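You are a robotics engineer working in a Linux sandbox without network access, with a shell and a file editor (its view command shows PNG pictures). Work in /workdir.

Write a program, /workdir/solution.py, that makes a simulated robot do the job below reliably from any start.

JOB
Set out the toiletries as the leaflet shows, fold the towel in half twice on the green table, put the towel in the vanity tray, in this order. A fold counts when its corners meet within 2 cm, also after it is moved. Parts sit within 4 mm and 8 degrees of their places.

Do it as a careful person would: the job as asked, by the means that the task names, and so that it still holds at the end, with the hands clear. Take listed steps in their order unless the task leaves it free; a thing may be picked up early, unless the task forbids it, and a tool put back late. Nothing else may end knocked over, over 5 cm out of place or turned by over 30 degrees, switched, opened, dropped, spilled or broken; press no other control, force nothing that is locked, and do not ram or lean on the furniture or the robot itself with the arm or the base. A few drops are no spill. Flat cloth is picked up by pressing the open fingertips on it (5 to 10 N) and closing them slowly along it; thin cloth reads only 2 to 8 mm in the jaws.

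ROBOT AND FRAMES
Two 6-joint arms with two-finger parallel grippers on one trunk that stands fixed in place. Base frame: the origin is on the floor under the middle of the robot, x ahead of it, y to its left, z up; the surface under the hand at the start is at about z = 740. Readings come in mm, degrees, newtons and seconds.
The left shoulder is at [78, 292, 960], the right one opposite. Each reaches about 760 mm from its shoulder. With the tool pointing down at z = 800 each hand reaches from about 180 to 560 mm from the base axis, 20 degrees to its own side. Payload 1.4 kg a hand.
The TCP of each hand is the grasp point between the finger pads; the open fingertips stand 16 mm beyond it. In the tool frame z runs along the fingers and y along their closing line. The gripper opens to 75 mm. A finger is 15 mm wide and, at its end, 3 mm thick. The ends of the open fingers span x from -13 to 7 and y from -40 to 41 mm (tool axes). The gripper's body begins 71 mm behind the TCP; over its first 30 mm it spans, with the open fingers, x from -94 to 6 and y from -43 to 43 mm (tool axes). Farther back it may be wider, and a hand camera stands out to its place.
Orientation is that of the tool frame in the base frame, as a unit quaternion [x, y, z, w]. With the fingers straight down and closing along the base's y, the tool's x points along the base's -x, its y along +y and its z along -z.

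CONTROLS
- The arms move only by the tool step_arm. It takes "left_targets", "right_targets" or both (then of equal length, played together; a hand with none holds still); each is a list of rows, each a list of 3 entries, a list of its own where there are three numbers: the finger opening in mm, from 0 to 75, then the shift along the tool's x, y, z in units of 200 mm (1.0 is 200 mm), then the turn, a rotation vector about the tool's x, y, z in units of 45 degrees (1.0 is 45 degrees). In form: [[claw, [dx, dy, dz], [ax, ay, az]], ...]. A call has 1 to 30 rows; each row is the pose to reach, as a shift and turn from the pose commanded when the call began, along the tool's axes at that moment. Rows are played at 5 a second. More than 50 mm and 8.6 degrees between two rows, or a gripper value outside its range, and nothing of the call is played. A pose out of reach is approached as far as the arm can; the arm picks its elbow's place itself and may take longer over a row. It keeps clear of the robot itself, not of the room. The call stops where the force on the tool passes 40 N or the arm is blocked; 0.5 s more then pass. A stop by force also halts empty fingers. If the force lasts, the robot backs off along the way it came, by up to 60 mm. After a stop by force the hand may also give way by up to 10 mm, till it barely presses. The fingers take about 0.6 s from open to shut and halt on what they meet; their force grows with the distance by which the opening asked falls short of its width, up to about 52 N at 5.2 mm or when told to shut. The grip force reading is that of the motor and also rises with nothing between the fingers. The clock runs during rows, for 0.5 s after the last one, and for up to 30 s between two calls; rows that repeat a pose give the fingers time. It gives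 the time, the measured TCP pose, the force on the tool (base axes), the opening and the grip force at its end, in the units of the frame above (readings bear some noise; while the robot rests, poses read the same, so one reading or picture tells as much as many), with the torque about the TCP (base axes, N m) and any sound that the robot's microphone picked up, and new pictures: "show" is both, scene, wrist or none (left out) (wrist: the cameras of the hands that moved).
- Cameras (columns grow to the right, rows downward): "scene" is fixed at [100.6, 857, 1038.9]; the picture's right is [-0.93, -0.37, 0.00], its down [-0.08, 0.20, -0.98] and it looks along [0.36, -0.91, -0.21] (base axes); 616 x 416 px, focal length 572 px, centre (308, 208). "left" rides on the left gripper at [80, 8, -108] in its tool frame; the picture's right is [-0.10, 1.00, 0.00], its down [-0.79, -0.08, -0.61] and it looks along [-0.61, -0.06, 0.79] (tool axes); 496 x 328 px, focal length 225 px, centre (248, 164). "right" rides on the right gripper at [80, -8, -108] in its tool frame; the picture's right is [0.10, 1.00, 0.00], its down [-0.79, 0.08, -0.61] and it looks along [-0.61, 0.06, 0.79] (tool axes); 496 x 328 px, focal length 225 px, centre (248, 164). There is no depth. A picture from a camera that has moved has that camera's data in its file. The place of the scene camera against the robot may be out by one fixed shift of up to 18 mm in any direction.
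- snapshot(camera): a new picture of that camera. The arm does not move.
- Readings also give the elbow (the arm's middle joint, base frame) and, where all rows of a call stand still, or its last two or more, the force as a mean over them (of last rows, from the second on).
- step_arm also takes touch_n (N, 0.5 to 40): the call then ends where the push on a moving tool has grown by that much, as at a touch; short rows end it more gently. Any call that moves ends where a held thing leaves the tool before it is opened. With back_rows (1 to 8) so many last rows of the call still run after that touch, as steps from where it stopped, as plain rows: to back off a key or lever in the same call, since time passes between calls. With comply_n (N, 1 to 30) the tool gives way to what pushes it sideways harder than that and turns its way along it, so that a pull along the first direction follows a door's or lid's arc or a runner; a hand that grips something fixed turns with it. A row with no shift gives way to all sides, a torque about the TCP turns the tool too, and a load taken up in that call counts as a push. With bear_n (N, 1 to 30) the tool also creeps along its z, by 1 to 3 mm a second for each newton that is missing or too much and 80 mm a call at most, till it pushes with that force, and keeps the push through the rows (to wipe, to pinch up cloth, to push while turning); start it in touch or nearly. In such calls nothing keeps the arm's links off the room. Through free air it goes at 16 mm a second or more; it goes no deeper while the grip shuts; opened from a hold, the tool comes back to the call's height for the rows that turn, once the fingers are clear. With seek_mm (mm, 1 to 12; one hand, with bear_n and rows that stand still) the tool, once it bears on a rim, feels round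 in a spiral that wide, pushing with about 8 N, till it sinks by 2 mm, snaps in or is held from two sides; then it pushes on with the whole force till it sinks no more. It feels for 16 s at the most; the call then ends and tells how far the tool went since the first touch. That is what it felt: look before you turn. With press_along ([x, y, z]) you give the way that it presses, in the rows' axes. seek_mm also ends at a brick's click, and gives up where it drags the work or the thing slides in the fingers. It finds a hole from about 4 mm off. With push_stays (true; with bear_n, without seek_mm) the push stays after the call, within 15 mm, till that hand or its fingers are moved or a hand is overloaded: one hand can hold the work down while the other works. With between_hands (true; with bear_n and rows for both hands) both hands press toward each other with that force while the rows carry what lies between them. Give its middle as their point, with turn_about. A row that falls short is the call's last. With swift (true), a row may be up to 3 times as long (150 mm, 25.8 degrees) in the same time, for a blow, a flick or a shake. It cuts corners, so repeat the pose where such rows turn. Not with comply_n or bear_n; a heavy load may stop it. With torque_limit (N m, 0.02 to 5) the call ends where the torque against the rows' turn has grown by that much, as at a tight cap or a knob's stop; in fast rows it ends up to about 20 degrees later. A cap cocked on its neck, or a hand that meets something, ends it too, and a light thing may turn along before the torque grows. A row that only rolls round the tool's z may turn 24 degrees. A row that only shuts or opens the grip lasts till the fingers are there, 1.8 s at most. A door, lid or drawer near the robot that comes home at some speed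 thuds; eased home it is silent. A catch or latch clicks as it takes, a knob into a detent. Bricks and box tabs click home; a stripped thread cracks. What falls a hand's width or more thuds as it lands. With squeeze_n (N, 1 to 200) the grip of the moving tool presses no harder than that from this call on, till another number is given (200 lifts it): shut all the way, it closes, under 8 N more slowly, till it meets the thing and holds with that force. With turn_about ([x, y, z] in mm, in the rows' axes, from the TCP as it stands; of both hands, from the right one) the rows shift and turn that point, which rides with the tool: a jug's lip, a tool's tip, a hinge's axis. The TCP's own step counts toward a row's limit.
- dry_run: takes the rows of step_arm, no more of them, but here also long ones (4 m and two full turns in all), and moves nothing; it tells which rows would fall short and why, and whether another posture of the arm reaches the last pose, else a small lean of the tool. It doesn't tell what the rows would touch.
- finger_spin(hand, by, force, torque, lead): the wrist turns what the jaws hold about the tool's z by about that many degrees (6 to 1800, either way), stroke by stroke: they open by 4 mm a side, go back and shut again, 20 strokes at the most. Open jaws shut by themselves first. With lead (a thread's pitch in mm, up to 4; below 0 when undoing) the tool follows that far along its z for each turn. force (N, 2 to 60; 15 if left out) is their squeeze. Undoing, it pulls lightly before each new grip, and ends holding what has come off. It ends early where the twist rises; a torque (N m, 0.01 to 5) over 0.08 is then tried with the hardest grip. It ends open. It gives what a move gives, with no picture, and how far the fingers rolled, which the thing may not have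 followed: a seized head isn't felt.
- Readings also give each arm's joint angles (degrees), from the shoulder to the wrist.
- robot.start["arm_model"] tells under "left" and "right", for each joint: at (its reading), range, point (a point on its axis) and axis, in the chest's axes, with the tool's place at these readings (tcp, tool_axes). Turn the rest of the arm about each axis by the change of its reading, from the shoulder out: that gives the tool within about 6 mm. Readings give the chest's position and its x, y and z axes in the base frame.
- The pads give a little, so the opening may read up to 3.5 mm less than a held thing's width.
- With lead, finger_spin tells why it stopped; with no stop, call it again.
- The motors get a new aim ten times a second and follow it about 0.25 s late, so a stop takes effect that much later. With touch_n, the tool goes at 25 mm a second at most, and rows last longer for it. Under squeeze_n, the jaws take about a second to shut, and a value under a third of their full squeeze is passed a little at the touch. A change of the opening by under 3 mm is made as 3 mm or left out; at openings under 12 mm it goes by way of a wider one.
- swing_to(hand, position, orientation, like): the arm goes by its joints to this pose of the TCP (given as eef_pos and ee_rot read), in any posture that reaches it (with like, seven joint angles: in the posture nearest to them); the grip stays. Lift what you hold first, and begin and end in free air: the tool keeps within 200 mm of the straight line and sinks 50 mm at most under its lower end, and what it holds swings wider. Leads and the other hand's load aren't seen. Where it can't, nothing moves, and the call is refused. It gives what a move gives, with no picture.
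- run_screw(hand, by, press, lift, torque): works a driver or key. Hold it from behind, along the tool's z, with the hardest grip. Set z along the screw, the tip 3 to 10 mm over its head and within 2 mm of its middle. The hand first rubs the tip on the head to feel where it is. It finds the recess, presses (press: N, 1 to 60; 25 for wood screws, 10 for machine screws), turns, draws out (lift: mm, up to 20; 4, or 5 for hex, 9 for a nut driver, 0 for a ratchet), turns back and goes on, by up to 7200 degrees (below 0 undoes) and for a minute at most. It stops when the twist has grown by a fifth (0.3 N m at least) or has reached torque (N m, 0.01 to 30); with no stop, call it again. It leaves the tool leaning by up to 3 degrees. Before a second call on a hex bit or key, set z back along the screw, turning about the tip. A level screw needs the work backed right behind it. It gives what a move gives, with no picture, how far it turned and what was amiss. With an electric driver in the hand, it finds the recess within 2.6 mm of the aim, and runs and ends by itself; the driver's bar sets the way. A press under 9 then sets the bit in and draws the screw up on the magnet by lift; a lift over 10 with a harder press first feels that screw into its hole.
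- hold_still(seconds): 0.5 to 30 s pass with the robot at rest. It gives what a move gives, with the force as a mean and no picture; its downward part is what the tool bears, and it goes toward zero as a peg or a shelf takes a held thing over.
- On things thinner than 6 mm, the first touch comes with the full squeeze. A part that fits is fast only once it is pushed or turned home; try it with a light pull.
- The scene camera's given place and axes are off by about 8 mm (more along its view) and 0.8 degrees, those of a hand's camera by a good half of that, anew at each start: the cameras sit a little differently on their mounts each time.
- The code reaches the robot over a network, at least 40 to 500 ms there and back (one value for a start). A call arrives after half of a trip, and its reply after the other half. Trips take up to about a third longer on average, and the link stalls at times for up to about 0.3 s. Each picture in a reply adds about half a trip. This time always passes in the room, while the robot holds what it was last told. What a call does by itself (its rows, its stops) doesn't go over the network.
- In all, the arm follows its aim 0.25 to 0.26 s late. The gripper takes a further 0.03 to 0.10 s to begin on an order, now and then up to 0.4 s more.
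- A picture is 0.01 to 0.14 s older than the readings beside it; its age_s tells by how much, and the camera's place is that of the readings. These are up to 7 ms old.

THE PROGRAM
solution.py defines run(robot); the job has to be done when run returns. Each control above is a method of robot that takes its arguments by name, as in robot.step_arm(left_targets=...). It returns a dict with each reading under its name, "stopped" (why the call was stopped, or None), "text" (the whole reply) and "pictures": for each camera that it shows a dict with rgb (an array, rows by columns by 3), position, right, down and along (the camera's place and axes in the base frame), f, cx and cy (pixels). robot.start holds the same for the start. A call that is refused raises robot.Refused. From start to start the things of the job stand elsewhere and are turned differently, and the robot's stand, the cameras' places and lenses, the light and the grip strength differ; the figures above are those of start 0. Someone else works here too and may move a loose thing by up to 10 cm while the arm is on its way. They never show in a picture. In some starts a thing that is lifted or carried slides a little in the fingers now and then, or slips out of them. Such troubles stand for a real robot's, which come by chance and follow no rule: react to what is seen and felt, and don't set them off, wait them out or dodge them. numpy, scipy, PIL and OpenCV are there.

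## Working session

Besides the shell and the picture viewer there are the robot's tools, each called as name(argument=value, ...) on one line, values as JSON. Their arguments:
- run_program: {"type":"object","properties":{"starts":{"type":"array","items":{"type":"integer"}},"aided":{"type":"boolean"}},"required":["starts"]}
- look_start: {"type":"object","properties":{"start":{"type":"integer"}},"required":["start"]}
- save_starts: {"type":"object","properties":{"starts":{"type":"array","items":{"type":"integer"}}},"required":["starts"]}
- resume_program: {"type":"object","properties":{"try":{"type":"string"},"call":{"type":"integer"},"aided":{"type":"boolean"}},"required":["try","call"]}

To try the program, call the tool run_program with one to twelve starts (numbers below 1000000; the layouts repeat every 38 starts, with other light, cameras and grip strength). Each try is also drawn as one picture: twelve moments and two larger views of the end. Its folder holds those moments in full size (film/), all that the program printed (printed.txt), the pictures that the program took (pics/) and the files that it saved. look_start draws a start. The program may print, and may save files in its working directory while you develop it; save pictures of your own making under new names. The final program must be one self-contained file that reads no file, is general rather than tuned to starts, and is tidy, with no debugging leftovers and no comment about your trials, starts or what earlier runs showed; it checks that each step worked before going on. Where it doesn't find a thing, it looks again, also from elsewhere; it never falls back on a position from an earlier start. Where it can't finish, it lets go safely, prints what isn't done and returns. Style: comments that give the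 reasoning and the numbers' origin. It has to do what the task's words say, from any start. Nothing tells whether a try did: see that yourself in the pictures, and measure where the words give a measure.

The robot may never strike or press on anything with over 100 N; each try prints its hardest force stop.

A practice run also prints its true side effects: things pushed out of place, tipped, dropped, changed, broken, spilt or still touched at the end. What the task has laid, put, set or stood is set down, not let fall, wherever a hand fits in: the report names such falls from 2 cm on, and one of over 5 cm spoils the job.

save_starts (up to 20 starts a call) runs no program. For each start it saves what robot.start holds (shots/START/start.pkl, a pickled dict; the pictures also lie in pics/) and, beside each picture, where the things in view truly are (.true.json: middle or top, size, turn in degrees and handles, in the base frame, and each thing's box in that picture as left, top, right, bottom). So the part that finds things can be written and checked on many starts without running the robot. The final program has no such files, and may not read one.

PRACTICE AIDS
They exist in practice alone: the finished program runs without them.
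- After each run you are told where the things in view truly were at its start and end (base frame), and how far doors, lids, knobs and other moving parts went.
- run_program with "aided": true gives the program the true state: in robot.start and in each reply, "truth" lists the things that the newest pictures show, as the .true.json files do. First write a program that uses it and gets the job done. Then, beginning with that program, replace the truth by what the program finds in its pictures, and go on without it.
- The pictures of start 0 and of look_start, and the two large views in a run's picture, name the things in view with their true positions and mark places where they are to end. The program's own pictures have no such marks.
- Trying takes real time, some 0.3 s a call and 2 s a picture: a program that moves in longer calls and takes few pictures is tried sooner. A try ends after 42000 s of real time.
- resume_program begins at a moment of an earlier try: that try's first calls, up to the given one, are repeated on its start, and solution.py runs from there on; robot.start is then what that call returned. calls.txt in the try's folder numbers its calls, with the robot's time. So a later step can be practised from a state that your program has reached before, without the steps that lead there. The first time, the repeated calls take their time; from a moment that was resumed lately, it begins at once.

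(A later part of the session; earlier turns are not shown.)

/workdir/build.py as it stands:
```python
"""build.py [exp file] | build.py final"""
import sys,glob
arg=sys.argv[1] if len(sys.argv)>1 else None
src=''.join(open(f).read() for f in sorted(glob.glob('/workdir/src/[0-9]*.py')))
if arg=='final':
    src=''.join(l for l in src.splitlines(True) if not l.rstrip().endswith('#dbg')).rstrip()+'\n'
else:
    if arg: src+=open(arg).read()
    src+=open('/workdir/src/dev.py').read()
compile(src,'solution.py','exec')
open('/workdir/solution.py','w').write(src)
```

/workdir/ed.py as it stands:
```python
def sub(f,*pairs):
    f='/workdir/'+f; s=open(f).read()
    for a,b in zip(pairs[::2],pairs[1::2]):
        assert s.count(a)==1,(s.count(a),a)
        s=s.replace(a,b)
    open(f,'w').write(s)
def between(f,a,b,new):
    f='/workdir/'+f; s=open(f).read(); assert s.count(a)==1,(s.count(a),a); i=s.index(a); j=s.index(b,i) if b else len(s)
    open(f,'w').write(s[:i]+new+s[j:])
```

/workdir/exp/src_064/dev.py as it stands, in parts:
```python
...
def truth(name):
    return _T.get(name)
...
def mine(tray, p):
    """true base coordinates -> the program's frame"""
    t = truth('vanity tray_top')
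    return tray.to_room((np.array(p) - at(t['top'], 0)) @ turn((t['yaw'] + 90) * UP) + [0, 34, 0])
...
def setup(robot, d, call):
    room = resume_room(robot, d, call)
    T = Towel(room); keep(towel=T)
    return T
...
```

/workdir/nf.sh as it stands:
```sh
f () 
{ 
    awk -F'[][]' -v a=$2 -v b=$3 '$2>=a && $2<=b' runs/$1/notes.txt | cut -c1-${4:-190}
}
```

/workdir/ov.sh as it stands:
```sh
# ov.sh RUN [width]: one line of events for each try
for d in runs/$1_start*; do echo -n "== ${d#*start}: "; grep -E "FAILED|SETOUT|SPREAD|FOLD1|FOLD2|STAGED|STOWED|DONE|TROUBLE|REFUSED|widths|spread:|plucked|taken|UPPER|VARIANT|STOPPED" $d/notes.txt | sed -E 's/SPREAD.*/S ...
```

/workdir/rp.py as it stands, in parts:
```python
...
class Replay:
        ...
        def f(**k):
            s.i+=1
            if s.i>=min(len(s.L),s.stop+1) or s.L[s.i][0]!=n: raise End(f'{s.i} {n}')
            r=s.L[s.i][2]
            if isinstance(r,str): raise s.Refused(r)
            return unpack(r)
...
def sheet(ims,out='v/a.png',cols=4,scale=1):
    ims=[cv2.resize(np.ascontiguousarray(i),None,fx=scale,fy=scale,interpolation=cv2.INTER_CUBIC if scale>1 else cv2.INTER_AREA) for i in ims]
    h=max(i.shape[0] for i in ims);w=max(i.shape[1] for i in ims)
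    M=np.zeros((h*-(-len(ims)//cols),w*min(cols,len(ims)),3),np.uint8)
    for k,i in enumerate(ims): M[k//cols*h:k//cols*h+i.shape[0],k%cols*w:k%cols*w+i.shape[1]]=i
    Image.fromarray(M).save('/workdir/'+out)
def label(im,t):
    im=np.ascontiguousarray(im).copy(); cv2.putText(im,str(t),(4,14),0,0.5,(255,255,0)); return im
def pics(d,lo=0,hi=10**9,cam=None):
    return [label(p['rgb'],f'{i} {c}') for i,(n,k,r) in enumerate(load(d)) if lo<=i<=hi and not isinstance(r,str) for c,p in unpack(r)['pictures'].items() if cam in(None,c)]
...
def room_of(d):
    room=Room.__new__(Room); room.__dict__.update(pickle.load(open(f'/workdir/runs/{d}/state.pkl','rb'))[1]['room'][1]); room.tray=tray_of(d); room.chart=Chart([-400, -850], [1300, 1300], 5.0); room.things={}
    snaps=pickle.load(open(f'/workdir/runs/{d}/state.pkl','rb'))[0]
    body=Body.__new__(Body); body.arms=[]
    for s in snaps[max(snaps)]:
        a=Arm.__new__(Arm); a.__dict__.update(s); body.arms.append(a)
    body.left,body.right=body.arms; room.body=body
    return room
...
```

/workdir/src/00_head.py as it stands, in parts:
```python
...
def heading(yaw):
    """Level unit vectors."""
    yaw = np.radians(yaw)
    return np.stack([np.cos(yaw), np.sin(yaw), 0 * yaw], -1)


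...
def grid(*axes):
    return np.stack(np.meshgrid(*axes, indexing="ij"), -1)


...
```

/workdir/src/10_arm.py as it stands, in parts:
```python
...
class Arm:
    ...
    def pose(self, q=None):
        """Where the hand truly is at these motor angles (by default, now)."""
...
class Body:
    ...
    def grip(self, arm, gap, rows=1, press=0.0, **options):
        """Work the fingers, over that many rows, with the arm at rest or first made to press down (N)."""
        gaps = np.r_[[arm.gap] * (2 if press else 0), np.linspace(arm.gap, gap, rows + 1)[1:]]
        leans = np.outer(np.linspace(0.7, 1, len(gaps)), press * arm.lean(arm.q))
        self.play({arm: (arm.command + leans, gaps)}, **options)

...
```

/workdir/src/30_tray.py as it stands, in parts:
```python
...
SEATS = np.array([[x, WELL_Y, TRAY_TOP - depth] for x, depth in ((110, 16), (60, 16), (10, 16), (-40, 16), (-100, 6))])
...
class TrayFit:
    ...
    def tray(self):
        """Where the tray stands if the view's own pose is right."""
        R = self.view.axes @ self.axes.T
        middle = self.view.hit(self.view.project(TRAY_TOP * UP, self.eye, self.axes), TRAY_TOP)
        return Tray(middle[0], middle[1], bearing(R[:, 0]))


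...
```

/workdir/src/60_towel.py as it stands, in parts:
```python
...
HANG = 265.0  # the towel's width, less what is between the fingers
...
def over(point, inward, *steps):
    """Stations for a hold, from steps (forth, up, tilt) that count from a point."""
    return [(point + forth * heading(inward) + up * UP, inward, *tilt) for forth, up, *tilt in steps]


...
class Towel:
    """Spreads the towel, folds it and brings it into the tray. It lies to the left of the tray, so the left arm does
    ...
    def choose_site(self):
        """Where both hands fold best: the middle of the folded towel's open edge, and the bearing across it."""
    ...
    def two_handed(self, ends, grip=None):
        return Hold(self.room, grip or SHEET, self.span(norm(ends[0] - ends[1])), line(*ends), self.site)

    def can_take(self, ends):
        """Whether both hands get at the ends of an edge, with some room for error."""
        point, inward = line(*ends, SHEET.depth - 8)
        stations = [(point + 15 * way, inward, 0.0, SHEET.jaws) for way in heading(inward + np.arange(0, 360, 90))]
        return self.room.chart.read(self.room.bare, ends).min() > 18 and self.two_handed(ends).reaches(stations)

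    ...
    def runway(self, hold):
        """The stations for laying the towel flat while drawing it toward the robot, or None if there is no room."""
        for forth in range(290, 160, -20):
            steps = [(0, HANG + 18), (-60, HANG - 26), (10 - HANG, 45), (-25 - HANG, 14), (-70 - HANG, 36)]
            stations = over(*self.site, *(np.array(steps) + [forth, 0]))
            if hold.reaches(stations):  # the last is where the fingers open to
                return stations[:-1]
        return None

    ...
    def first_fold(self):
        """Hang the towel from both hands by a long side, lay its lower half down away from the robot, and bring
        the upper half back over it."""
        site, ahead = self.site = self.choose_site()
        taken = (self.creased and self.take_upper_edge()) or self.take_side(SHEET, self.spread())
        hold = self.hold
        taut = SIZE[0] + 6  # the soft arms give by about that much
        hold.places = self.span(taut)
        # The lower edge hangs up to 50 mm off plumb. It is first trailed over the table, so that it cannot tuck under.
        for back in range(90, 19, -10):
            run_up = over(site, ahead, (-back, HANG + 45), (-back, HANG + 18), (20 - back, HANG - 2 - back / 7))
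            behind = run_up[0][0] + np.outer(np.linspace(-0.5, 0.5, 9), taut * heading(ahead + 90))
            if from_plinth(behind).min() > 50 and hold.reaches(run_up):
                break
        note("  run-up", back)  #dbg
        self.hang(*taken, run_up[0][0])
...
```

View /workdir/runs/065_start1007/film.png

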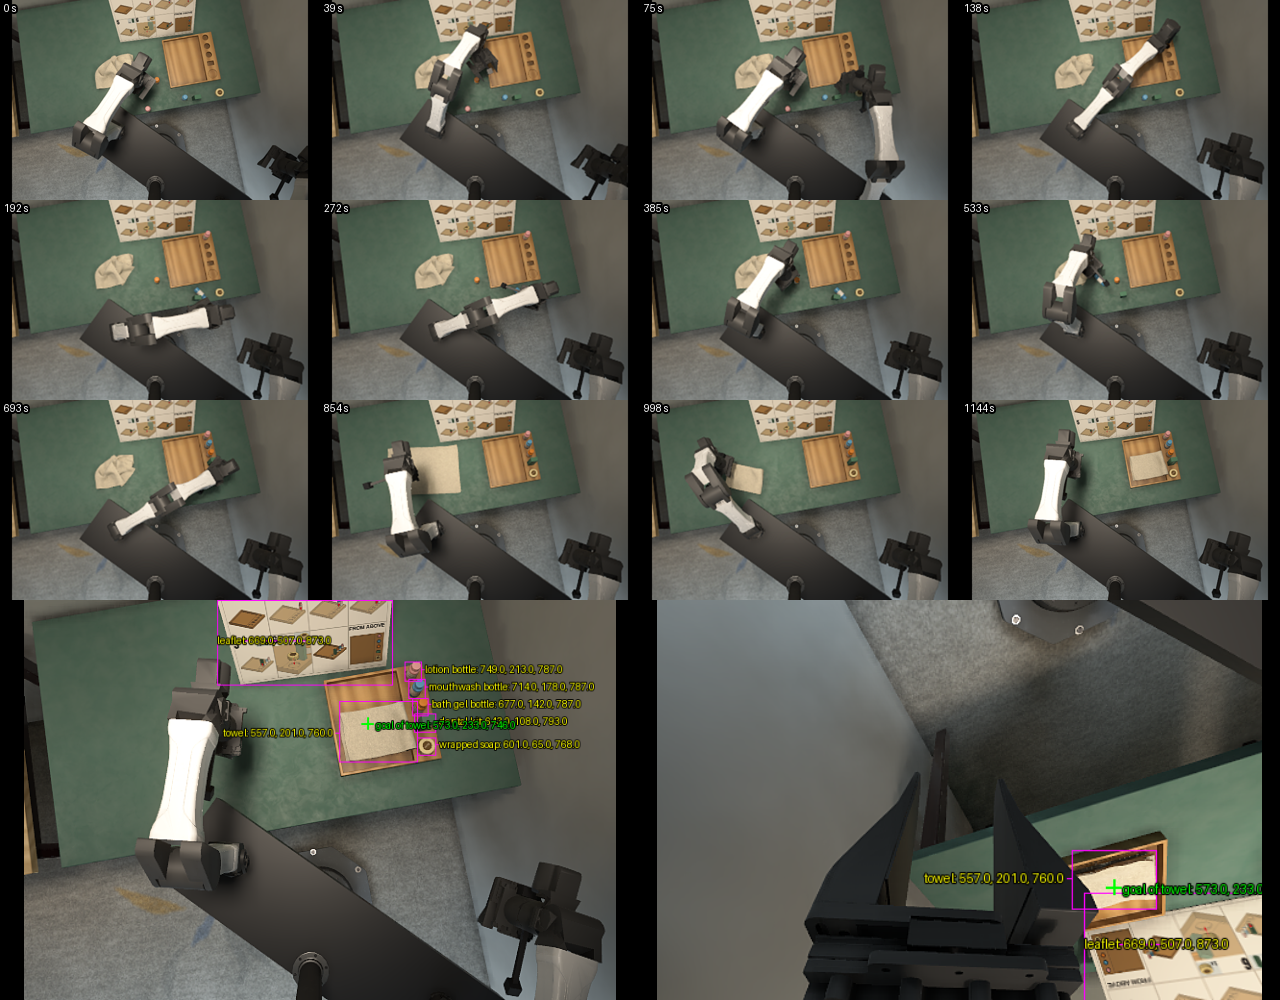

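```bash
cd /workdir && for d in runs/065_start*; do echo "== $d $(grep -c swing_to $d/calls.txt) swings: $(grep swing_to $d/calls.txt | tail -n +3 | tr '\n' ';')"; grep -vE "^[0-9]+ [0-9.]+ s (step_arm|hold_still|snapshot|swing_to)$" $d/calls.txt | cut -c1-200; done; ls runs/065_start1007/pics | grep png | sed -n 28,50p | tr '\n' ' '
```

```text
== runs/065_start1000 2 swings: 
== runs/065_start1001 2 swings: 
== runs/065_start1002 2 swings: 
== runs/065_start1003 2 swings: 
== runs/065_start1004 2 swings: 
== runs/065_start1005 2 swings: 
== runs/065_start1006 2 swings: 
== runs/065_start1007 3 swings: 113 175.9 s swing_to;
== runs/065_start1008 2 swings: 
== runs/065_start1009 2 swings: 
== runs/065_start1010 2 swings: 
== runs/065_start1011 2 swings: 
097_left.png 104_left.png 107_left.png 121_left.png 127_left.png 131_left.png 146_left.png 149_left.png 153_left.png 156_left.png 161_left.png 165_left.png 176_left.png 180_left.png 183_left.png 186_left.png 190_left.png 193_left.png 196_left.png 200_left.png 205_left.png 209_left.png 220_left.png 
```

```bash
cd /workdir && python3 - <<'E'
from rp import *
fs=sorted(glob.glob('runs/065_start1007/pics/*.png'))
fs=[f for f in fs if 104<=int(f.split('/')[-1].split('_')[0])<=330]
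print(len(fs))
sheet([label(cv2.resize(np.array(Image.open(f).convert('RGB')),None,fx=.4,fy=.4,interpolation=cv2.INTER_AREA),f.split('/')[-1][:3]) for f in fs],cols=7)
E
```

```text
49
```

View /workdir/v/a.png

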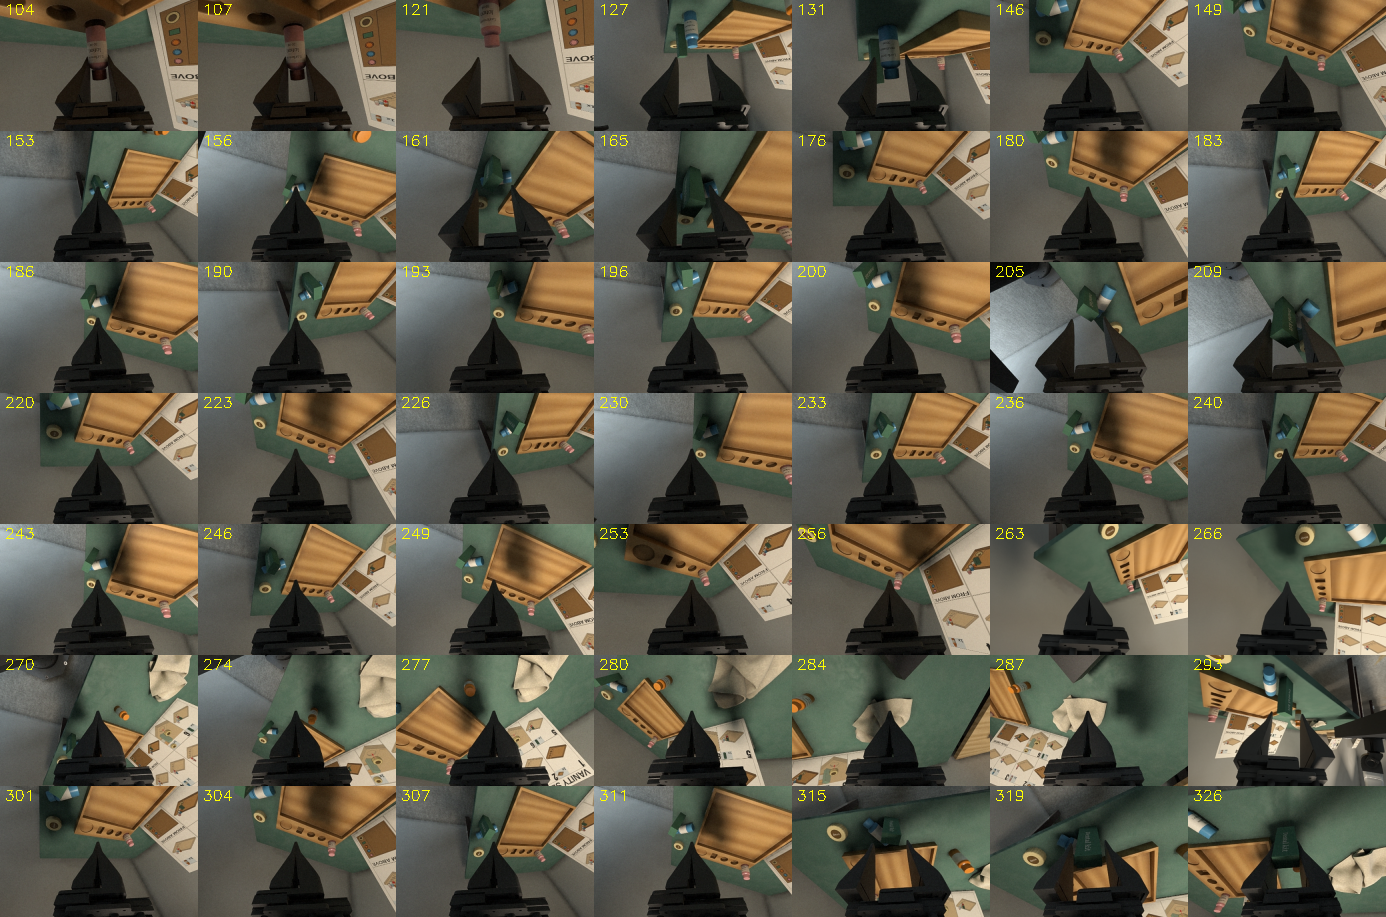

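```bash
cd /workdir && sed -n 108,146p runs/065_start1007/calls.txt | tr '\n' ';'; python3 build.py
```

```text
108 168.6 s snapshot;109 170.6 s step_arm;110 171.6 s step_arm;111 173.3 s step_arm;112 175.1 s step_arm;113 175.9 s swing_to;114 177.2 s step_arm;115 178.6 s step_arm;116 179.9 s step_arm;117 181.2 s step_arm;118 182.6 s step_arm;119 184.9 s step_arm;120 186.0 s hold_still;121 186.2 s snapshot;122 188.3 s step_arm;123 189.5 s hold_still;124 189.6 s snapshot;125 192.5 s step_arm;126 193.6 s hold_still;127 193.8 s snapshot;128 195.9 s step_arm;129 197.1 s hold_still;130 197.4 s snapshot;131 204.8 s step_arm;132 206.1 s step_arm;133 207.2 s hold_still;134 207.3 s snapshot;135 209.5 s step_arm;136 210.3 s step_arm;137 211.4 s hold_still;138 211.6 s snapshot;139 214.4 s step_arm;140 215.5 s step_arm;141 216.7 s step_arm;142 217.9 s step_arm;143 219.8 s step_arm;144 221.3 s step_arm;145 223.7 s step_arm;146 225.8 s step_arm;
```

run_program(starts=[1007], aided=true)

```text
start 1007: the program ran to its end; ended at 86 s after 54 calls; force stops 0; side effects: none; picture: runs/066_start1007/film.png
truly, at the start (base frame, mm): lotion bottle middle [235.0, 246.0, 779.0], turned -159.0 degrees; mouthwash bottle middle [397.0, 119.0, 779.0], turned -100.0 degrees; bath gel bottle middle [389.0, 295.0, 779.0], turned -135.0 degrees; dental kit middle [433.0, 67.0, 785.0], turned -46.0 degrees; wrapped soap middle [536.0, -25.0, 750.0], turned -45.0 degrees; towel middle [313.0, 524.0, 761.0], its own corners [[291.0, 548.0, 743.0], [411.0, 520.0, 744.0], [382.0, 442.0, 765.0], [192.0, 518.0, 743.0]], 29% lying open; green table top [467.0, 495.0, 740.0], turned -45.0 degrees; vanity tray top [573.0, 233.0, 746.0], turned -45.0 degrees; vanity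 tray middle [598.0, 209.0, 752.0], turned -45.0 degrees
truly, at the end (base frame, mm): lotion bottle middle [235.0, 246.0, 779.0], turned -159.0 degrees; mouthwash bottle middle [397.0, 119.0, 779.0], turned -100.0 degrees; dental kit middle [433.0, 67.0, 785.0], turned -46.0 degrees; wrapped soap middle [536.0, -25.0, 750.0], turned -45.0 degrees; towel middle [313.0, 524.0, 761.0], its own corners [[291.0, 548.0, 743.0], [411.0, 520.0, 744.0], [382.0, 442.0, 765.0], [192.0, 518.0, 743.0]], 29% lying open; green table top [467.0, 495.0, 740.0], turned -45.0 degrees; vanity tray top [573.0, 233.0, 746.0], turned -45.0 degrees; vanity tray middle [598.0, 209.0, 752.0], turned -45.0 degrees
solution.py", line 792, in calibrate
    tray = adjust(tray, fits, tips)
  File "solution.py", line 719, in adjust
    if len(tips) == 2: note("adjust", norm(miss.reshape(-1, 6)), x)  #dbg
                                           ^^^^
NameError: name 'miss' is not defined. Did you mean: 'misses'?
```

```bash
cd /workdir && sed -i '/note("adjust", norm(miss/d' src/30_tray.py && python3 build.py final && cmp solution.py exp/final_065.txt && python3 build.py
```

```text
(no output)
```

run_program(starts=[1007], aided=true)

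```text
start 1007: the program ran to its end; ended at 1847 s after 1027 calls; force stops 0; side effects: none; picture: runs/067_start1007/film.png
truly, at the start (base frame, mm): lotion bottle middle [235.0, 246.0, 779.0], turned -159.0 degrees; mouthwash bottle middle [397.0, 119.0, 779.0], turned -100.0 degrees; bath gel bottle middle [389.0, 295.0, 779.0], turned -135.0 degrees; dental kit middle [433.0, 67.0, 785.0], turned -46.0 degrees; wrapped soap middle [536.0, -25.0, 750.0], turned -45.0 degrees; towel middle [313.0, 524.0, 761.0], its own corners [[291.0, 548.0, 743.0], [411.0, 520.0, 744.0], [382.0, 442.0, 765.0], [192.0, 518.0, 743.0]], 29% lying open; green table top [467.0, 495.0, 740.0], turned -45.0 degrees; vanity tray top [573.0, 233.0, 746.0], turned -45.0 degrees; vanity tray middle [598.0, 209.0, 752.0], turned -45.0 degrees
truly, at the end (base frame, mm): lotion bottle middle [749.0, 214.0, 787.0], turned 177.0 degrees; mouthwash bottle middle [713.0, 179.0, 787.0], turned -73.0 degrees; bath gel bottle middle [676.0, 142.0, 787.0], turned -130.0 degrees; dental kit middle [642.0, 106.0, 793.0], turned -44.0 degrees; wrapped soap middle [601.0, 65.0, 768.0], turned -18.0 degrees; towel middle [555.0, 204.0, 759.0], its own corners [[446.0, 226.0, 749.0], [448.0, 228.0, 775.0], [441.0, 236.0, 763.0], [445.0, 233.0, 754.0]], 25% lying open; green table top [467.0, 495.0, 740.0], turned -45.0 degrees; vanity tray top [573.0, 233.0, 746.0], turned -45.0 degrees; leaflet middle [669.0, 507.0, 873.0], turned -48.0 degrees
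```

```bash
cd /workdir && bash ov.sh 067 900; source nf.sh; f 067_start1007 100 420 150 | grep -v "nudge\|  led\|in hand\|mouth \[" | head -90
```

```text
== 1007: [259] SETOUT [667] plucked [883] SPREAD [912] FOLD1 [8, 17] [925] widths [140.9 143. ] [949] FOLD2 [12] [994] STAGED 12 [1020] STOWED 11 [1027] DONE 
[101] gripped lotion 0.55 28.90 30.00 hand off [ 0.3   0.69 -0.08] item [ 0.41  0.23 -0.37]
[105]   mouth 32 18 True [-1.15  0.7   3.64]
[108]   mouth 32 18 True [-1.15  0.7   3.64]
[108]   mouth 54 30 True [-2.52  1.13  3.58]
[108]   off truth [-0.1 -0.3  1.3  0.   1. ]
[113]   try [1. 0.] J3 49
[114]     lower [-1.5   0.26  8.  ]
[115]     lower [-0.2   0.06  1.18]
[116]     lower [-0.02  0.03  0.85]
[117]     lower [-0.02  0.03  0.85]
[122] at well lotion 0.25 [0.28 0.89] [-2.35  1.35  0.74] truth [ 0.6  0.8 -0.  -0.  -0. ]
[122] plan mouthwash left pitch 50.00 yaws -28.07 -45.00 cost 86.58 direct 
[127] rest mouthwash 0.53 [0.56 0.89] [408.9 116.4 740.4] off truth [ 3.2 -1.7  0.4  0.   0. ]
[131]   near score 0.56
[133] gripped mouthwash 0.56 28.90 30.00 hand off [0.16 0.05 0.39] item [ 0.18 -0.37 -0.22]
[137]   mouth 47 19 True [-3.61  1.85  5.22]
[140]   mouth 47 19 True [-3.61  1.85  5.22]
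[140]   mouth 44 16 True [-2.21  0.66  4.53]
[140]   off truth [ 2.3 -1.1  0.9  0.   1. ]
[146]   try [1. 0.] J3 46
[147]     lower [ 1.55 -0.29 13.48]
[148]     lower [-0.42  0.14  5.03]
[149]     lower [ 0.74 -0.39 -0.5 ]
[154] at well mouthwash 0.32 [0.34 0.89] [-2.54  1.27  0.68] truth [-0.   1.2 -0.  -0.  -0. ]
[154] plan bath gel left pitch 45.00 yaws -6.10 -45.00 cost 51.39 direct 
[159] rest bath gel 0.55 [0.57 0.89] [401.6 296.6 740.1] off truth [3.7 2.4 0.1 0.  0. ]
[163]   near score 0.58
[165] gripped bath gel 0.56 28.90 30.00 hand off [-0.36  0.67  0.03] item [-0.3  -0.57 -0.34]
[169]   mouth 56 16 True [-2.65  0.21  4.03]
[172]   mouth 56 16 True [-2.65  0.21  4.03]
[172]   mouth 53 13 True [-1.76 -0.31  3.01]
[172]   off truth [ 2.5 -0.3  0.8  0.   1. ]
[177]   try [1. 0.] J3 49
[178]     lower [ 1.37 -0.58 11.83]
[179]     lower [-0.72  0.04  0.58]
[180]     lower [-0.51 -0.02 -0.28]
[185] at well bath gel 0.37 [0.4  0.89] [-4.43  0.08  0.55] truth [-1.7 -0.5 -0.  -0.  -0. ]
[185] plan dental kit right pitch 60.00 yaws 44.83 0.00 cost 138.27 direct 
[191] rest dental kit 0.61 [0.65 0.89] [441.9  67.8 739.9] off truth [ 0.2  1.7 -0.1 -0.6  0. ]
[195]   near score 0.69
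[197] gripped dental kit 0.69 33.40 34.00 hand off [ 1.46 -0.03  0.31] item [-0.07  0.06  0.72]
[201]   mouth 55 8 True [ 0.2  -1.53  2.31]
[204]   mouth 55 8 True [ 0.2  -1.53  2.31]
[204]   mouth 63 13 True [ 0.17 -2.17  2.33]
[204]   off truth [ 3.   1.5  0.1 -1.5  1. ]
[208]   try [1. 0.] J3 43
[209]     lower [ 0.9  -0.08 16.12]
[210]     lower [ 2.04  0.79 10.18]
[211]     lower [1.65 0.74 2.41]
[212]     lower [1.76 0.62 0.17]
[217] at well dental kit 0.50 [0.55 0.89] [4.44 1.83 1.76] truth [-0.3 -1.1 -0.   1.1 -0. ]
[217] plan soap left pitch 35.00 yaws -27.18 -45.00 cost 65.90 direct 
[223] rest soap 0.56 [0.58 0.91] [545.  -28.2 740.2] off truth [ 0.4 -2.2  0.2  0.   0. ]
[227]   near score 0.48
[229] gripped soap 0.56 43.50 46.00 hand off [-0.23 -0.4   1.14] item [-1.74  0.89  1.91]
[233]   mouth 53 5 True [-0.07  0.18  1.26]
[236]   mouth 53 5 True [-0.07  0.18  1.26]
[236]   mouth 47 2 True [-0.32  0.26  0.59]
[236]   off truth [-3.1 -0.2  1.9  0.   0. ]
[242]   try [-1.5  0. ] J3 54
[243]     lower [-0.25 -0.14  0.84]
[244]     lower [-0.19 -0.18  0.85]
[245]     lower [-0.46 -0.04  0.58]
[250] at well soap 0.46 [0.49 0.91] [1.37 0.19 0.99] truth [ 1.1  0.3 -0.  -0.  -0. ]
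[259] tray [np.int64(73), np.int64(23), np.int64(89), np.int64(72)] [ 0.59 13.28  1.68  4.85]
[259] at well lotion 0.51 [0.53 0.94] [3.04 0.34 0.44] truth [ 0.6  0.8 -0.  -0.  -0. ]
[259] at well mouthwash 0.53 [0.56 0.94] [1.65 0.22 0.39] truth [-0.   1.2 -0.  -0.  -0. ]
[259] at well bath gel 0.53 [0.55 0.94] [ 0.62 -0.27  0.4 ] truth [-1.7 -0.5 -0.  -0.  -0. ]
[259] at well dental kit 0.42 [0.48 0.83] [-1.18 -0.71  0.19] truth [-0.3 -1.1 -0.   1.1 -0. ]
[259] at well soap 0.63 [0.65 0.95] [ 0.93 -0.62  0.27] truth [ 1.1  0.3 -0.  -0.  -0. ]
[259] SETOUT
[259] site [234.8 416.9 740. ] 20 [-115.  410.  740.] 134.31 134.31
[268] shot 3 cover 0.30 [[300. 547. 743.] [420. 519. 744.] [391. 441. 765.] [201. 517. 743.]] 0.29
[268] misses [[197.3 149.9] [  4.4 184. ]] plain [ 30.  181.2] 1 tired 0
[268] stroke [200.5  73.8  69.3   0.   11.1  16.  340. ] lack 191.24
[271]   slid [ 12.79 -11.16  14.06] [ 4.1 -9.4  7.8]
[283] shot 3 cover 0.58 [[117. 683. 743.] [258. 662. 743.] [172. 494. 743.] [-66. 652. 743.]] 0.53
[283] misses [[ 95.9 111.7] [  5.9  81.7]] plain [ 30. 247.] 1 tired 0
[283] stroke [119.2 152.9  32.8   0.    0.   12.6 200. ] lack 102.54
[286]   slid [-9.48  3.04  0.09] [-4.9 -0.3  6.1]
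[302] shot 4 cover 0.79 [[148. 679. 743.] [308. 652. 774.] [315. 385. 743.] [  4. 491. 743.]] 0.74
[302] misses [[103.9  22.3] [  3.5  38.2]] plain [240.9 353.1] 1 tired 0
[302] stroke [ 42.8  52.2  57.1   0.    3.3 -18.2 140. ] lack 93.69
[306]   slid [-1.68 -0.84 10.95] [-1.6 -7.5  6.1]
[325] tray [np.int64(73), np.int64(26), np.int64(89), np.int64(70)] [ 0.53 12.45  1.29  4.8 ]
[325] shot 3 cover 0.86 [[199. 793. 743.] [394. 668. 747.] [236. 447. 743.] [ 17. 632. 743.]] 0.81
[325] misses [[68.   9.6] [ 8.8 48.3]] plain [295.8 320.2] 1 tired 0
[325] stroke [ 37.   50.4  19.2   0.    0.   -0.  140. ] lack 61.87
[328]   slid [0.2  4.85 0.33] [1.7 3.3 2.5]
[344] shot 4 cover 0.92 [[198. 763. 743.] [436. 545. 747.] [269. 328. 743.] [ 31. 549. 743.]] 0.88
```

```bash
cd /workdir && grep -E "misses|stroke|spread:|plucked|taken|SPREAD|shot" runs/067_start1007/notes.txt | sed -E 's/shot ([0-9]) cover ([0-9.]+).*/cover \2/' | tr -s ' ' | awk '{printf "%s%s", $0, /stroke|pluck|taken|spread/?"\n":" "}' | sed -E 's/ \[[0-9]+\] / /g' | cut -c1-190 | tail -n +5; python3 - <<'E'
from rp import *
fs=sorted(glob.glob('runs/067_start1007/shot*.png'))[4:28]
sheet([np.array(Image.open(f).convert('RGB'))[:, :400] for f in fs],cols=6,scale=.55)
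E
```

```text
[344] cover 0.92 misses [[41.9 5.3] [17.4 15.8]] plain [351.2 333.5] 1 tired 0 stroke [ 38.3 24.7 16.8 0.1 0. -8.5 120. ] lack 34.87
[360] cover 0.95 misses [[ 1.93 21.78] [28.37 2.32]] plain [358.6 352.4] 1 tired 0 stroke [23. 20.2 13.8 0. 0. -6. 80. ] lack 21.82
[376] cover 0.94 misses [[ 5.25 23.58] [29.43 5.87]] plain [351.8 351. ] 1 tired 1 stroke [23.4 5.9 4.8 0. 0. 0. 60. ] lack 23.42
[395] cover 0.94 misses [[ 1.6 46.9] [28. 4.5]] plain [336. 349.] 1 tired 2 stroke [38. 2.8 5.9 0. 0. -0. 80. ] lack 40.81
[411] cover 0.93 misses [[ 2.4 43.4] [46.3 2.3]] plain [336.1 340.5] 1 tired 3 stroke [19.5 38.7 8.3 0. 30.5 -6.1 80. ] lack 38.91
[428] cover 0.96 misses [[ 8.96 4.24] [29.19 2.78]] plain [371.7 354. ] 1 tired 4 stroke [19.3 10.6 12.1 0. 0. 5.8 40. ] lack 23.19
[444] cover 1.01 misses [[28.04 2.64] [ 1.77 27.27]] plain [358.4 352.5] 1 tired 0 stroke [17. 5.9 16.3 5. 0. -5.8 80. ] lack 21.98
[460] cover 0.94 misses [[ 3.4 21.8] [44.4 1.4]] plain [352.9 345.8] 1 tired 1 stroke [37.7 7.3 7. 0. 0. 11.1 80. ] lack 37.74
[475] cover 1.00 misses [[ 2.03 28.45] [27.89 4.68]] plain [351. 346.2] 1 tired 2 stroke [13. 3.4 5.8 5.4 0. -0. 40. ] lack 21.99
[493] cover 0.96 misses [[ 4.5 21.2] [38.9 1. ]] plain [351.2 351.5] 1 tired 3 stroke [ 27.2 31.6 20.5 0. 0. -7.1 100. ] lack 32.89
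[509] cover 0.95 misses [[25.81 1.02] [ 1.83 27.43]] plain [357.3 351.9] 1 tired 4 stroke [17.6 14.8 13.1 0. 0. -3.1 40. ] lack 21.38
[529] cover 0.95 misses [[ 4.7 21.9] [32. 1.9]] plain [355.8 354.9] 1 tired 5 stroke [20. 10.3 10.2 0. 0. 3.1 40. ] lack 25.44
[545] cover 0.96 misses [[ 3.39 22.63] [26.52 3.49]] plain [353.8 354.9] 1 tired 6 stroke [19.4 8.8 15.1 0. 0. 0. 40. ] lack 20.39
[571] cover 1.00 misses [[29.5 4.5] [ 5.3 30.8]] plain [362.7 345.7] 1 tired 7 stroke [10. 6.78 7.9 11.09 0. 0. 20. ] lack 24.56
[590] cover 1.01 misses [[22.28 0.72] [ 3.17 28.3 ]] plain [357.1 349.8] 1 tired 8 stroke [ 0. 7.21 12.58 0.64 0. -0. 20. ] lack 22.05
[605] cover 1.00 misses [[ 1.5 27.5] [32.5 1.7]] plain [355.2 352.2] 1 tired 9 stroke [ 9.75 11.83 19.99 3.96 0. -0. 20. ] lack 26.28
[624] cover 0.96 misses [[ 2.5 21.2] [31.4 1. ]] plain [358. 352.] 1 tired 10 stroke [20. 12.1 12.4 0. 0. 5.7 40. ] lack 25.00
[644] cover 0.95 misses [[26.9 0.5] [ 1.1 30.1]] plain [359.7 353.8] 1 tired 11 stroke [20. 7.1 8.3 0. 0. -3.1 40. ] lack 23.47
[659] cover 1.01 misses [[24.25 0.72] [ 1.38 29.89]] plain [356.5 352.6] 1 tired 12 stroke [ 0. 5.77 7.89 1.87 0. -1.72 20. ] lack 23.89
[667] plucked [[169,189,3],[239,-133,7],[-32,-184,3],[-77,114,2]] tips [[-61,134,7]] D []
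[688] cover 0.57 misses [[ 43.2 44.4] [140.2 103.2]] plain [235.7 30. ] 0 tired 0 stroke [ 87.1 161.1 59.9 4.3 7.1 -29.2 260. ] lack 133.84
[704] cover 0.61 misses [[125.6 110.5] [ 23.7 33.6]] plain [ 30. 283.] 1 tired 0 stroke [111.3 60.3 32.6 0. 0. -11.5 180. ] lack 119.07
[723] cover 0.78 misses [[107.4 36.9] [ 39.1 101.2]] plain [165.9 226.3] 1 tired 0 stroke [ 83.5 48.9 24.2 8. 0. 8.7 120. ] lack 82.72
[739] cover 0.73 misses [[116.1 51.7] [ 9.6 7.1]] plain [ 30. 385.1] 1 tired 1 stroke [ 52. 45.8 26.6 0. 0. -0. 120. ] lack 108.67
[757] cover 0.79 misses [[118.8 41.7] [ 7.2 5.6]] plain [ 30. 401.5] 1 tired 2 stroke [ 35. 12.7 14.2 0. 0. -11.2 80. ] lack 111.82
[776] cover 0.79 misses [[129.6 19.7] [ 14.6 5.2]] plain [143.5 353.6] 1 tired 3 stroke [ 18.5 86.3 27.8 0. 8.4 -10.2 160. ] lack 122.90
[791] cover 0.84 misses [[100.8 3.2] [ 38.7 43.8]] plain [182.9 57.9] 1 tired 0 stroke [17.6 12.3 17.7 3.2 0. 0. 80. ] lack 94.36
[807] cover 0.78 misses [[119.7 33.8] [ 7.9 26.3]] plain [ 30. 303.4] 1 tired 1 stroke [ 98.7 7.1 36.5 1.9 39.6 -33.5 340. ] lack 107.45
[826] cover 0.99 misses [[ 2.1 45.7] [ 7.8 4. ]] plain [223.7 408.1] 1 tired 0 stroke [ 4.2 73.7 13.2 5.1 70.5 27.2 240. ] lack 38.74
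[846] cover 0.99 misses [[ 3.89 28. ] [ 2.39 13.53]] plain [296. 344.6] 1 tired 1 stroke [20.9 17.4 11.5 0. 0. -3.3 40. ] lack 18.58
[864] cover 1.00 misses [[ 7.4 35.9] [ 3.5 4.1]] plain [311.1 392.4] 1 tired 2 stroke [ 7.6 20.9 4.4 0. 0. 5.9 80. ] lack 29.90
[883] cover 1.02 misses [[8.06 2.2 ] [4.08 3.05]] plain [397.2 402.5] 1 tired 3 stroke [ 0. 13.8 6.6 0. 0. 3.1 40. ] lack 2.03
[883] SPREAD [[ 75.8 596.3 745.5] [264.3 249.1 745.5]] cover 0.53 cover 0.25 cover 0.26 cover 0.25 cover 0.25 
```

View /workdir/v/a.png

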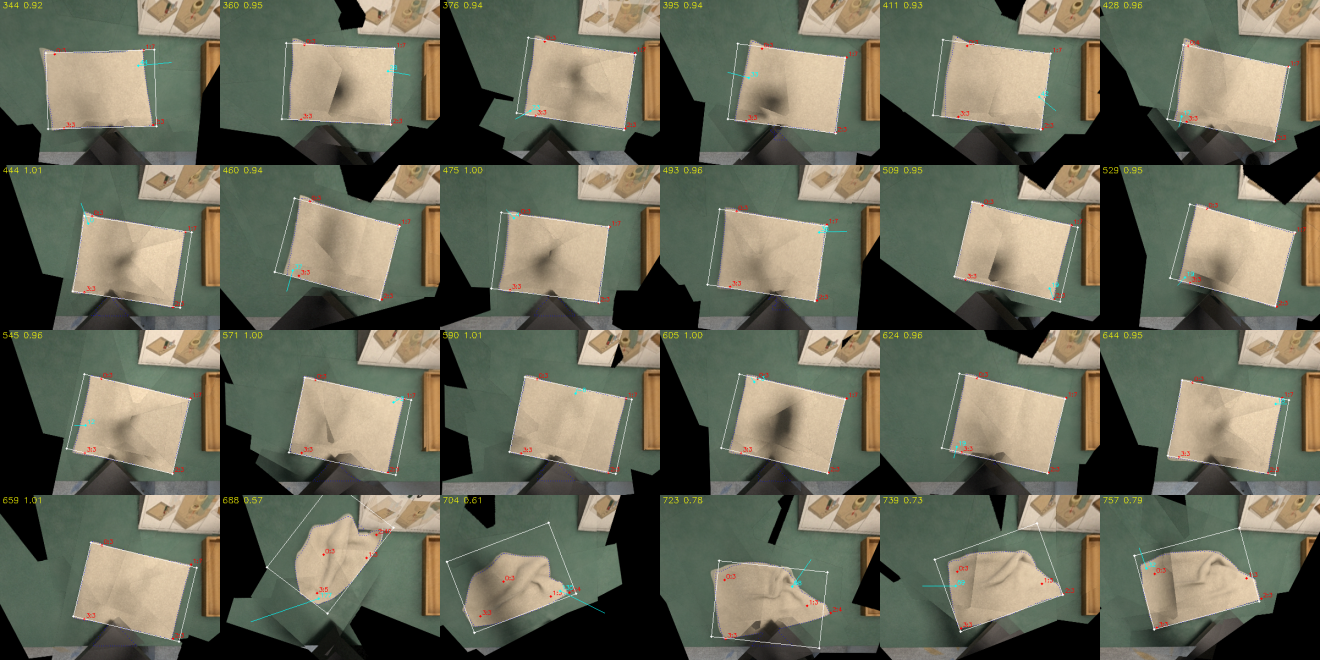

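```bash
cd /workdir && cat > rw0.py <<'E'
from rp import *
import time
for d in sys.argv[1:]:
    room=room_of(d); T=Towel(room); T.site=T.choose_site(); print(d,T.site)
    for span in (355,300,265):
        ends=T.site[0]+np.outer([.5,-.5],span*heading(T.site[1]+90))
        hold=T.two_handed(ends); t=time.time()
        print(span,T.can_take(ends),T.runway(hold) is not None,round(time.time()-t,1))
        for side in (0,-50,-100):
          out=[]
          for forth in range(330,160,-20):
            steps = [(0, HANG + 18), (-60, HANG - 26), (10 - HANG, 45), (-25 - HANG, 14), (-70 - HANG, 36)]
            st=over(T.site[0]+side*heading(T.site[1]+90),T.site[1],*(np.array(steps)+[forth,0]))
            s=''
            for x in st:
                k=0
                for i,a in enumerate(hold.places):
                    try: hold.pose(a,*x)
                    except Failure: k+=1+i
                s+='.LRB'[k]
            out.append('%d:%s'%(forth,s))
          print('  ',side,*out)
E
python3 rw0.py 067_start1007 048_start186
```

```text
067_start1007 (array([234.79, 416.89, 740.  ]), np.int64(20))
355 True False 10.1
   0 330:RR... 310:RR... 290:R.... 270:R.... 250:R.... 230:....R 210:....R 190:....R 170:...RR
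   -50 330:R.... 310:R.... 290:R.... 270:..... 250:..... 230:..... 210:....R 190:....R 170:...RR
   -100 330:R.... 310:R.... 290:..... 270:..... 250:....L 230:....L 210:...LL 190:...LB 170:..LLB
300 True False 8.9
   0 330:RR... 310:RR... 290:RR... 270:R.... 250:R.... 230:R...R 210:....R 190:...RR 170:...RR
   -50 330:RR... 310:R.... 290:R.... 270:R.... 250:..... 230:..... 210:....R 190:....B 170:...RB
   -100 330:R.... 310:R.... 290:..... 270:....L 250:....L 230:...LL 210:...LL 190:..LLB 170:..LLB
265 True False 7.8
   0 330:RR... 310:RR... 290:RR... 270:R.... 250:R.... 230:R...R 210:R...R 190:...RR 170:...RR
   -50 330:RR... 310:R.... 290:R.... 270:R.... 250:R.... 230:....L 210:....B 190:...LB 170:..LBB
   -100 330:R.... 310:R.... 290:R.... 270:....L 250:....L 230:...LL 210:...LB 190:..LLB 170:..LLB
048_start186 (array([200.14, 468.41, 740.  ]), np.int64(20))
355 True False 8.5
   0 330:RR... 310:RR... 290:RR... 270:R...R 250:R...R 230:R..RR 210:...RR 190:..RRR 170:..RRR
   -50 330:RR... 310:R.... 290:R.... 270:R.... 250:..... 230:....R 210:....R 190:...RR 170:...RR
   -100 330:R.... 310:R.... 290:R.... 270:..... 250:..... 230:....R 210:....R 190:....R 170:...RR
300 False False 5.3
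   0 330:RR... 310:RR... 290:RR..R 270:RR..R 250:RR.RR 230:R..RR 210:R.RRR 190:R.RRR 170:..RRR
   -50 330:RR... 310:RR... 290:R.... 270:R.... 250:R...R 230:R...R 210:...RR 190:...RR 170:..RRR
   -100 330:R.... 310:R.... 290:R.... 270:R.... 250:..... 230:....R 210:....R 190:...RR 170:...RB
265 False False 3.8
   0 330:RR... 310:RR... 290:RR..R 270:RR..R 250:RR.RR 230:R..RR 210:R.RRR 190:R.RRR 170:R.RRR
   -50 330:RR... 310:RR... 290:RR... 270:R...R 250:R...R 230:R...R 210:...RR 190:..RRR 170:..RRR
   -100 330:RR... 310:R.... 290:R.... 270:R.... 250:..... 230:....R 210:....B 190:...RB 170:...BB
```

```bash
cd /workdir && python3 - <<'E'
from ed import *
sub('src/60_towel.py','''        for forth in range(290, 160, -20):
            steps = [(0, HANG + 18), (-60, HANG - 26), (10 - HANG, 45), (-25 - HANG, 14), (-70 - HANG, 36)]
            stations = over(*self.site, *(np.array(steps) + [forth, 0]))
''','''        site, ahead = self.site
        steps = np.array([(0, HANG + 18), (-60, HANG - 26), (10 - HANG, 45), (-25 - HANG, 14), (-70 - HANG, 36)])
        for aside, forth in grid([0, 50, 100], np.arange(290, 160, -20)).reshape(-1, 2):
            stations = over(site + aside * heading(ahead - 90), ahead, *(steps + [forth, 0]))
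''')
E
cat > exp/e31.py <<'E'
def run(robot):
    self = T = setup(robot, '067_start1007', 410)
    for arm in self.body.arms: self.body.grip(arm, arm.gap)
    T.room.tray.filled = list(SEATS)
    T.middle = mine(self.room.tray, truth('towel')['centre'])
    T.first_fold()
E
sed -n 409,412p runs/067_start1007/calls.txt; python3 build.py exp/e31.py
```

```text
409 629.6 s step_arm
410 630.8 s hold_still
411 630.9 s snapshot
412 632.5 s step_arm
```

resume_program(try="067_start1007", call=410, aided=true)

```text
start 1007: the program ran to its end; ended at 977 s after 173 calls; force stops 0; side effects: none; picture: runs/068_start1007/film.png
truly, at the start (base frame, mm): lotion bottle middle [235.0, 246.0, 779.0], turned -159.0 degrees; mouthwash bottle middle [397.0, 119.0, 779.0], turned -100.0 degrees; bath gel bottle middle [389.0, 295.0, 779.0], turned -135.0 degrees; dental kit middle [433.0, 67.0, 785.0], turned -46.0 degrees; wrapped soap middle [536.0, -25.0, 750.0], turned -45.0 degrees; towel middle [313.0, 524.0, 761.0], its own corners [[291.0, 548.0, 743.0], [411.0, 520.0, 744.0], [382.0, 442.0, 765.0], [192.0, 518.0, 743.0]], 29% lying open; green table top [467.0, 495.0, 740.0], turned -45.0 degrees; vanity tray top [573.0, 233.0, 746.0], turned -45.0 degrees; vanity tray middle [598.0, 209.0, 752.0], turned -45.0 degrees
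truly, at the end (base frame, mm): lotion bottle middle [749.0, 214.0, 787.0], turned 177.0 degrees; mouthwash bottle middle [713.0, 179.0, 787.0], turned -73.0 degrees; bath gel bottle middle [676.0, 142.0, 787.0], turned -130.0 degrees; dental kit middle [642.0, 106.0, 793.0], turned -44.0 degrees; wrapped soap middle [601.0, 65.0, 768.0], turned -18.0 degrees; towel middle [282.0, 439.0, 746.0], its own corners [[149.0, 594.0, 747.0], [299.0, 228.0, 743.0], [290.0, 238.0, 752.0], [148.0, 600.0, 753.0]], 52% lying open; green table top [467.0, 495.0, 740.0], turned -45.0 degrees; vanity tray top [573.0, 233.0, 746.0], turned -45.0 degrees; vanity tray middle [597.0, 209.0, 752.0], turned -45.0 degrees
```

```bash
cd /workdir && cat > sp.sh <<'E'
grep -E "misses|stroke|spread:|plucked|taken|laid out|SPREAD|shot|FAILED|FOLD1" runs/$1/notes.txt | sed -E 's/shot ([0-9]) cover ([0-9.]+).*/cover \2/' | tr -s ' ' | awk '{printf "%s%s", $0, /stroke|pluck|taken|spread|laid|SPREAD|FAIL|FOLD/?"\n":" "}' | sed -E 's/ \[[0-9]+\] / /g' | cut -c1-${2:-170}
E
bash sp.sh 068_start1007;  python3 - <<'E'
from rp import *
fs=sorted(glob.glob('runs/068_start1007/shot*.png'))
sheet([np.array(Image.open(f).convert('RGB')) for f in fs]+[cv2.resize(p,(440,300)) for p in pics('068_start1007',411,cam='scene')][:2],cols=5,scale=.55)
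E
```

```text
[426] cover 0.93 misses [[ 2.5 41.9] [44.6 3.3]] plain [336.1 338.8] 1 tired 0 stroke [ 38.2 19.2 11.2 0. 0. -0. 100. ] lack 36.83
[446] cover 1.04 misses [[ 2.29 2.01] [28.72 3. ]] plain [404.3 350.4] 1 tired 0 stroke [ 0. 8.59 9.89 0.71 0. -1.73 20. ] lack 22.46
[466] cover 0.99 misses [[ 2.4 1. ] [31.8 1.1]] plain [405.3 351.3] 1 tired 1 stroke [25.4 4.2 4.3 0. 10. -4.7 60. ] lack 25.41
[485] cover 0.97 misses [[ 2.9 4. ] [32.1 2.5]] plain [396.4 348.3] 1 tired 2 stroke [23.4 1.8 2.3 0. 2.6 4.6 60. ] lack 24.86
[501] cover 1.01 misses [[ 3.4 18.09] [28.83 4.36]] plain [358.8 350.3] 1 tired 3 stroke [16.4 17.1 22.1 13. 0. 0. 80. ] lack 22.35
[513] taken [[126,257,3],[234,-77,7],[-19,-159,2],[-119,151,2]] tips [[-111,161,8],[-17,-131,11]] D []
[520] laid out [[243,172,3],[234,-202,51],[-24,-228,12],[-25,159,19]] tips [[-18,101,21],[-17,-203,24]] D []
[539] cover 1.00 misses [[41. 2.4] [ 5.2 0.7]] plain [343.3 390.4] 1 tired 0 stroke [12.6 30. 8.9 6.4 0. -0. 80. ] lack 34.57
[554] cover 1.04 misses [[0.51 2.26] [2.01 0.76]] plain [411.7 403.6] 1 tired 0 stroke [ 0. 7.02 5.72 0. 0. 1.72 20. ] lack 0.00
[554] SPREAD [[113.7 619.9 745.5] [255.3 251.1 745.5]]
[583] FOLD1 [[-12,192,7],[4,-203,3],[-1,-191,12],[-11,198,13]] D [6, 13]
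```

View /workdir/v/a.png

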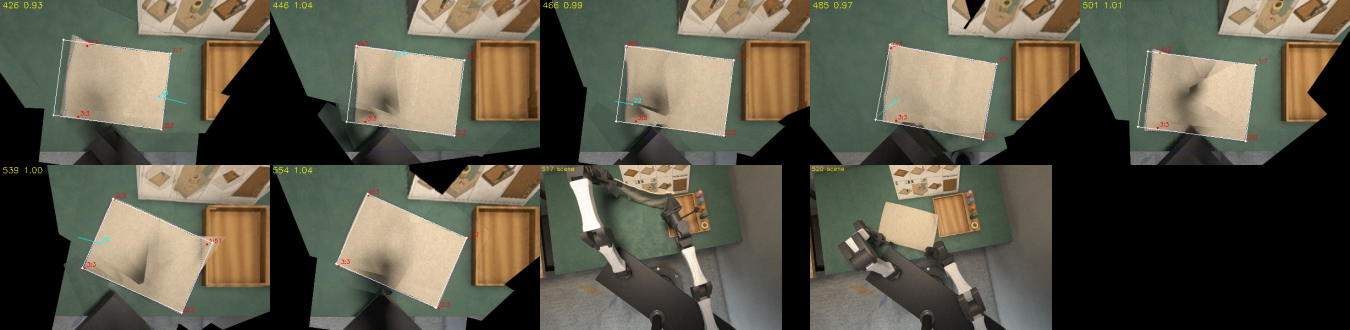

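```bash
cd /workdir && python3 build.py
```

```text
(no output)
```

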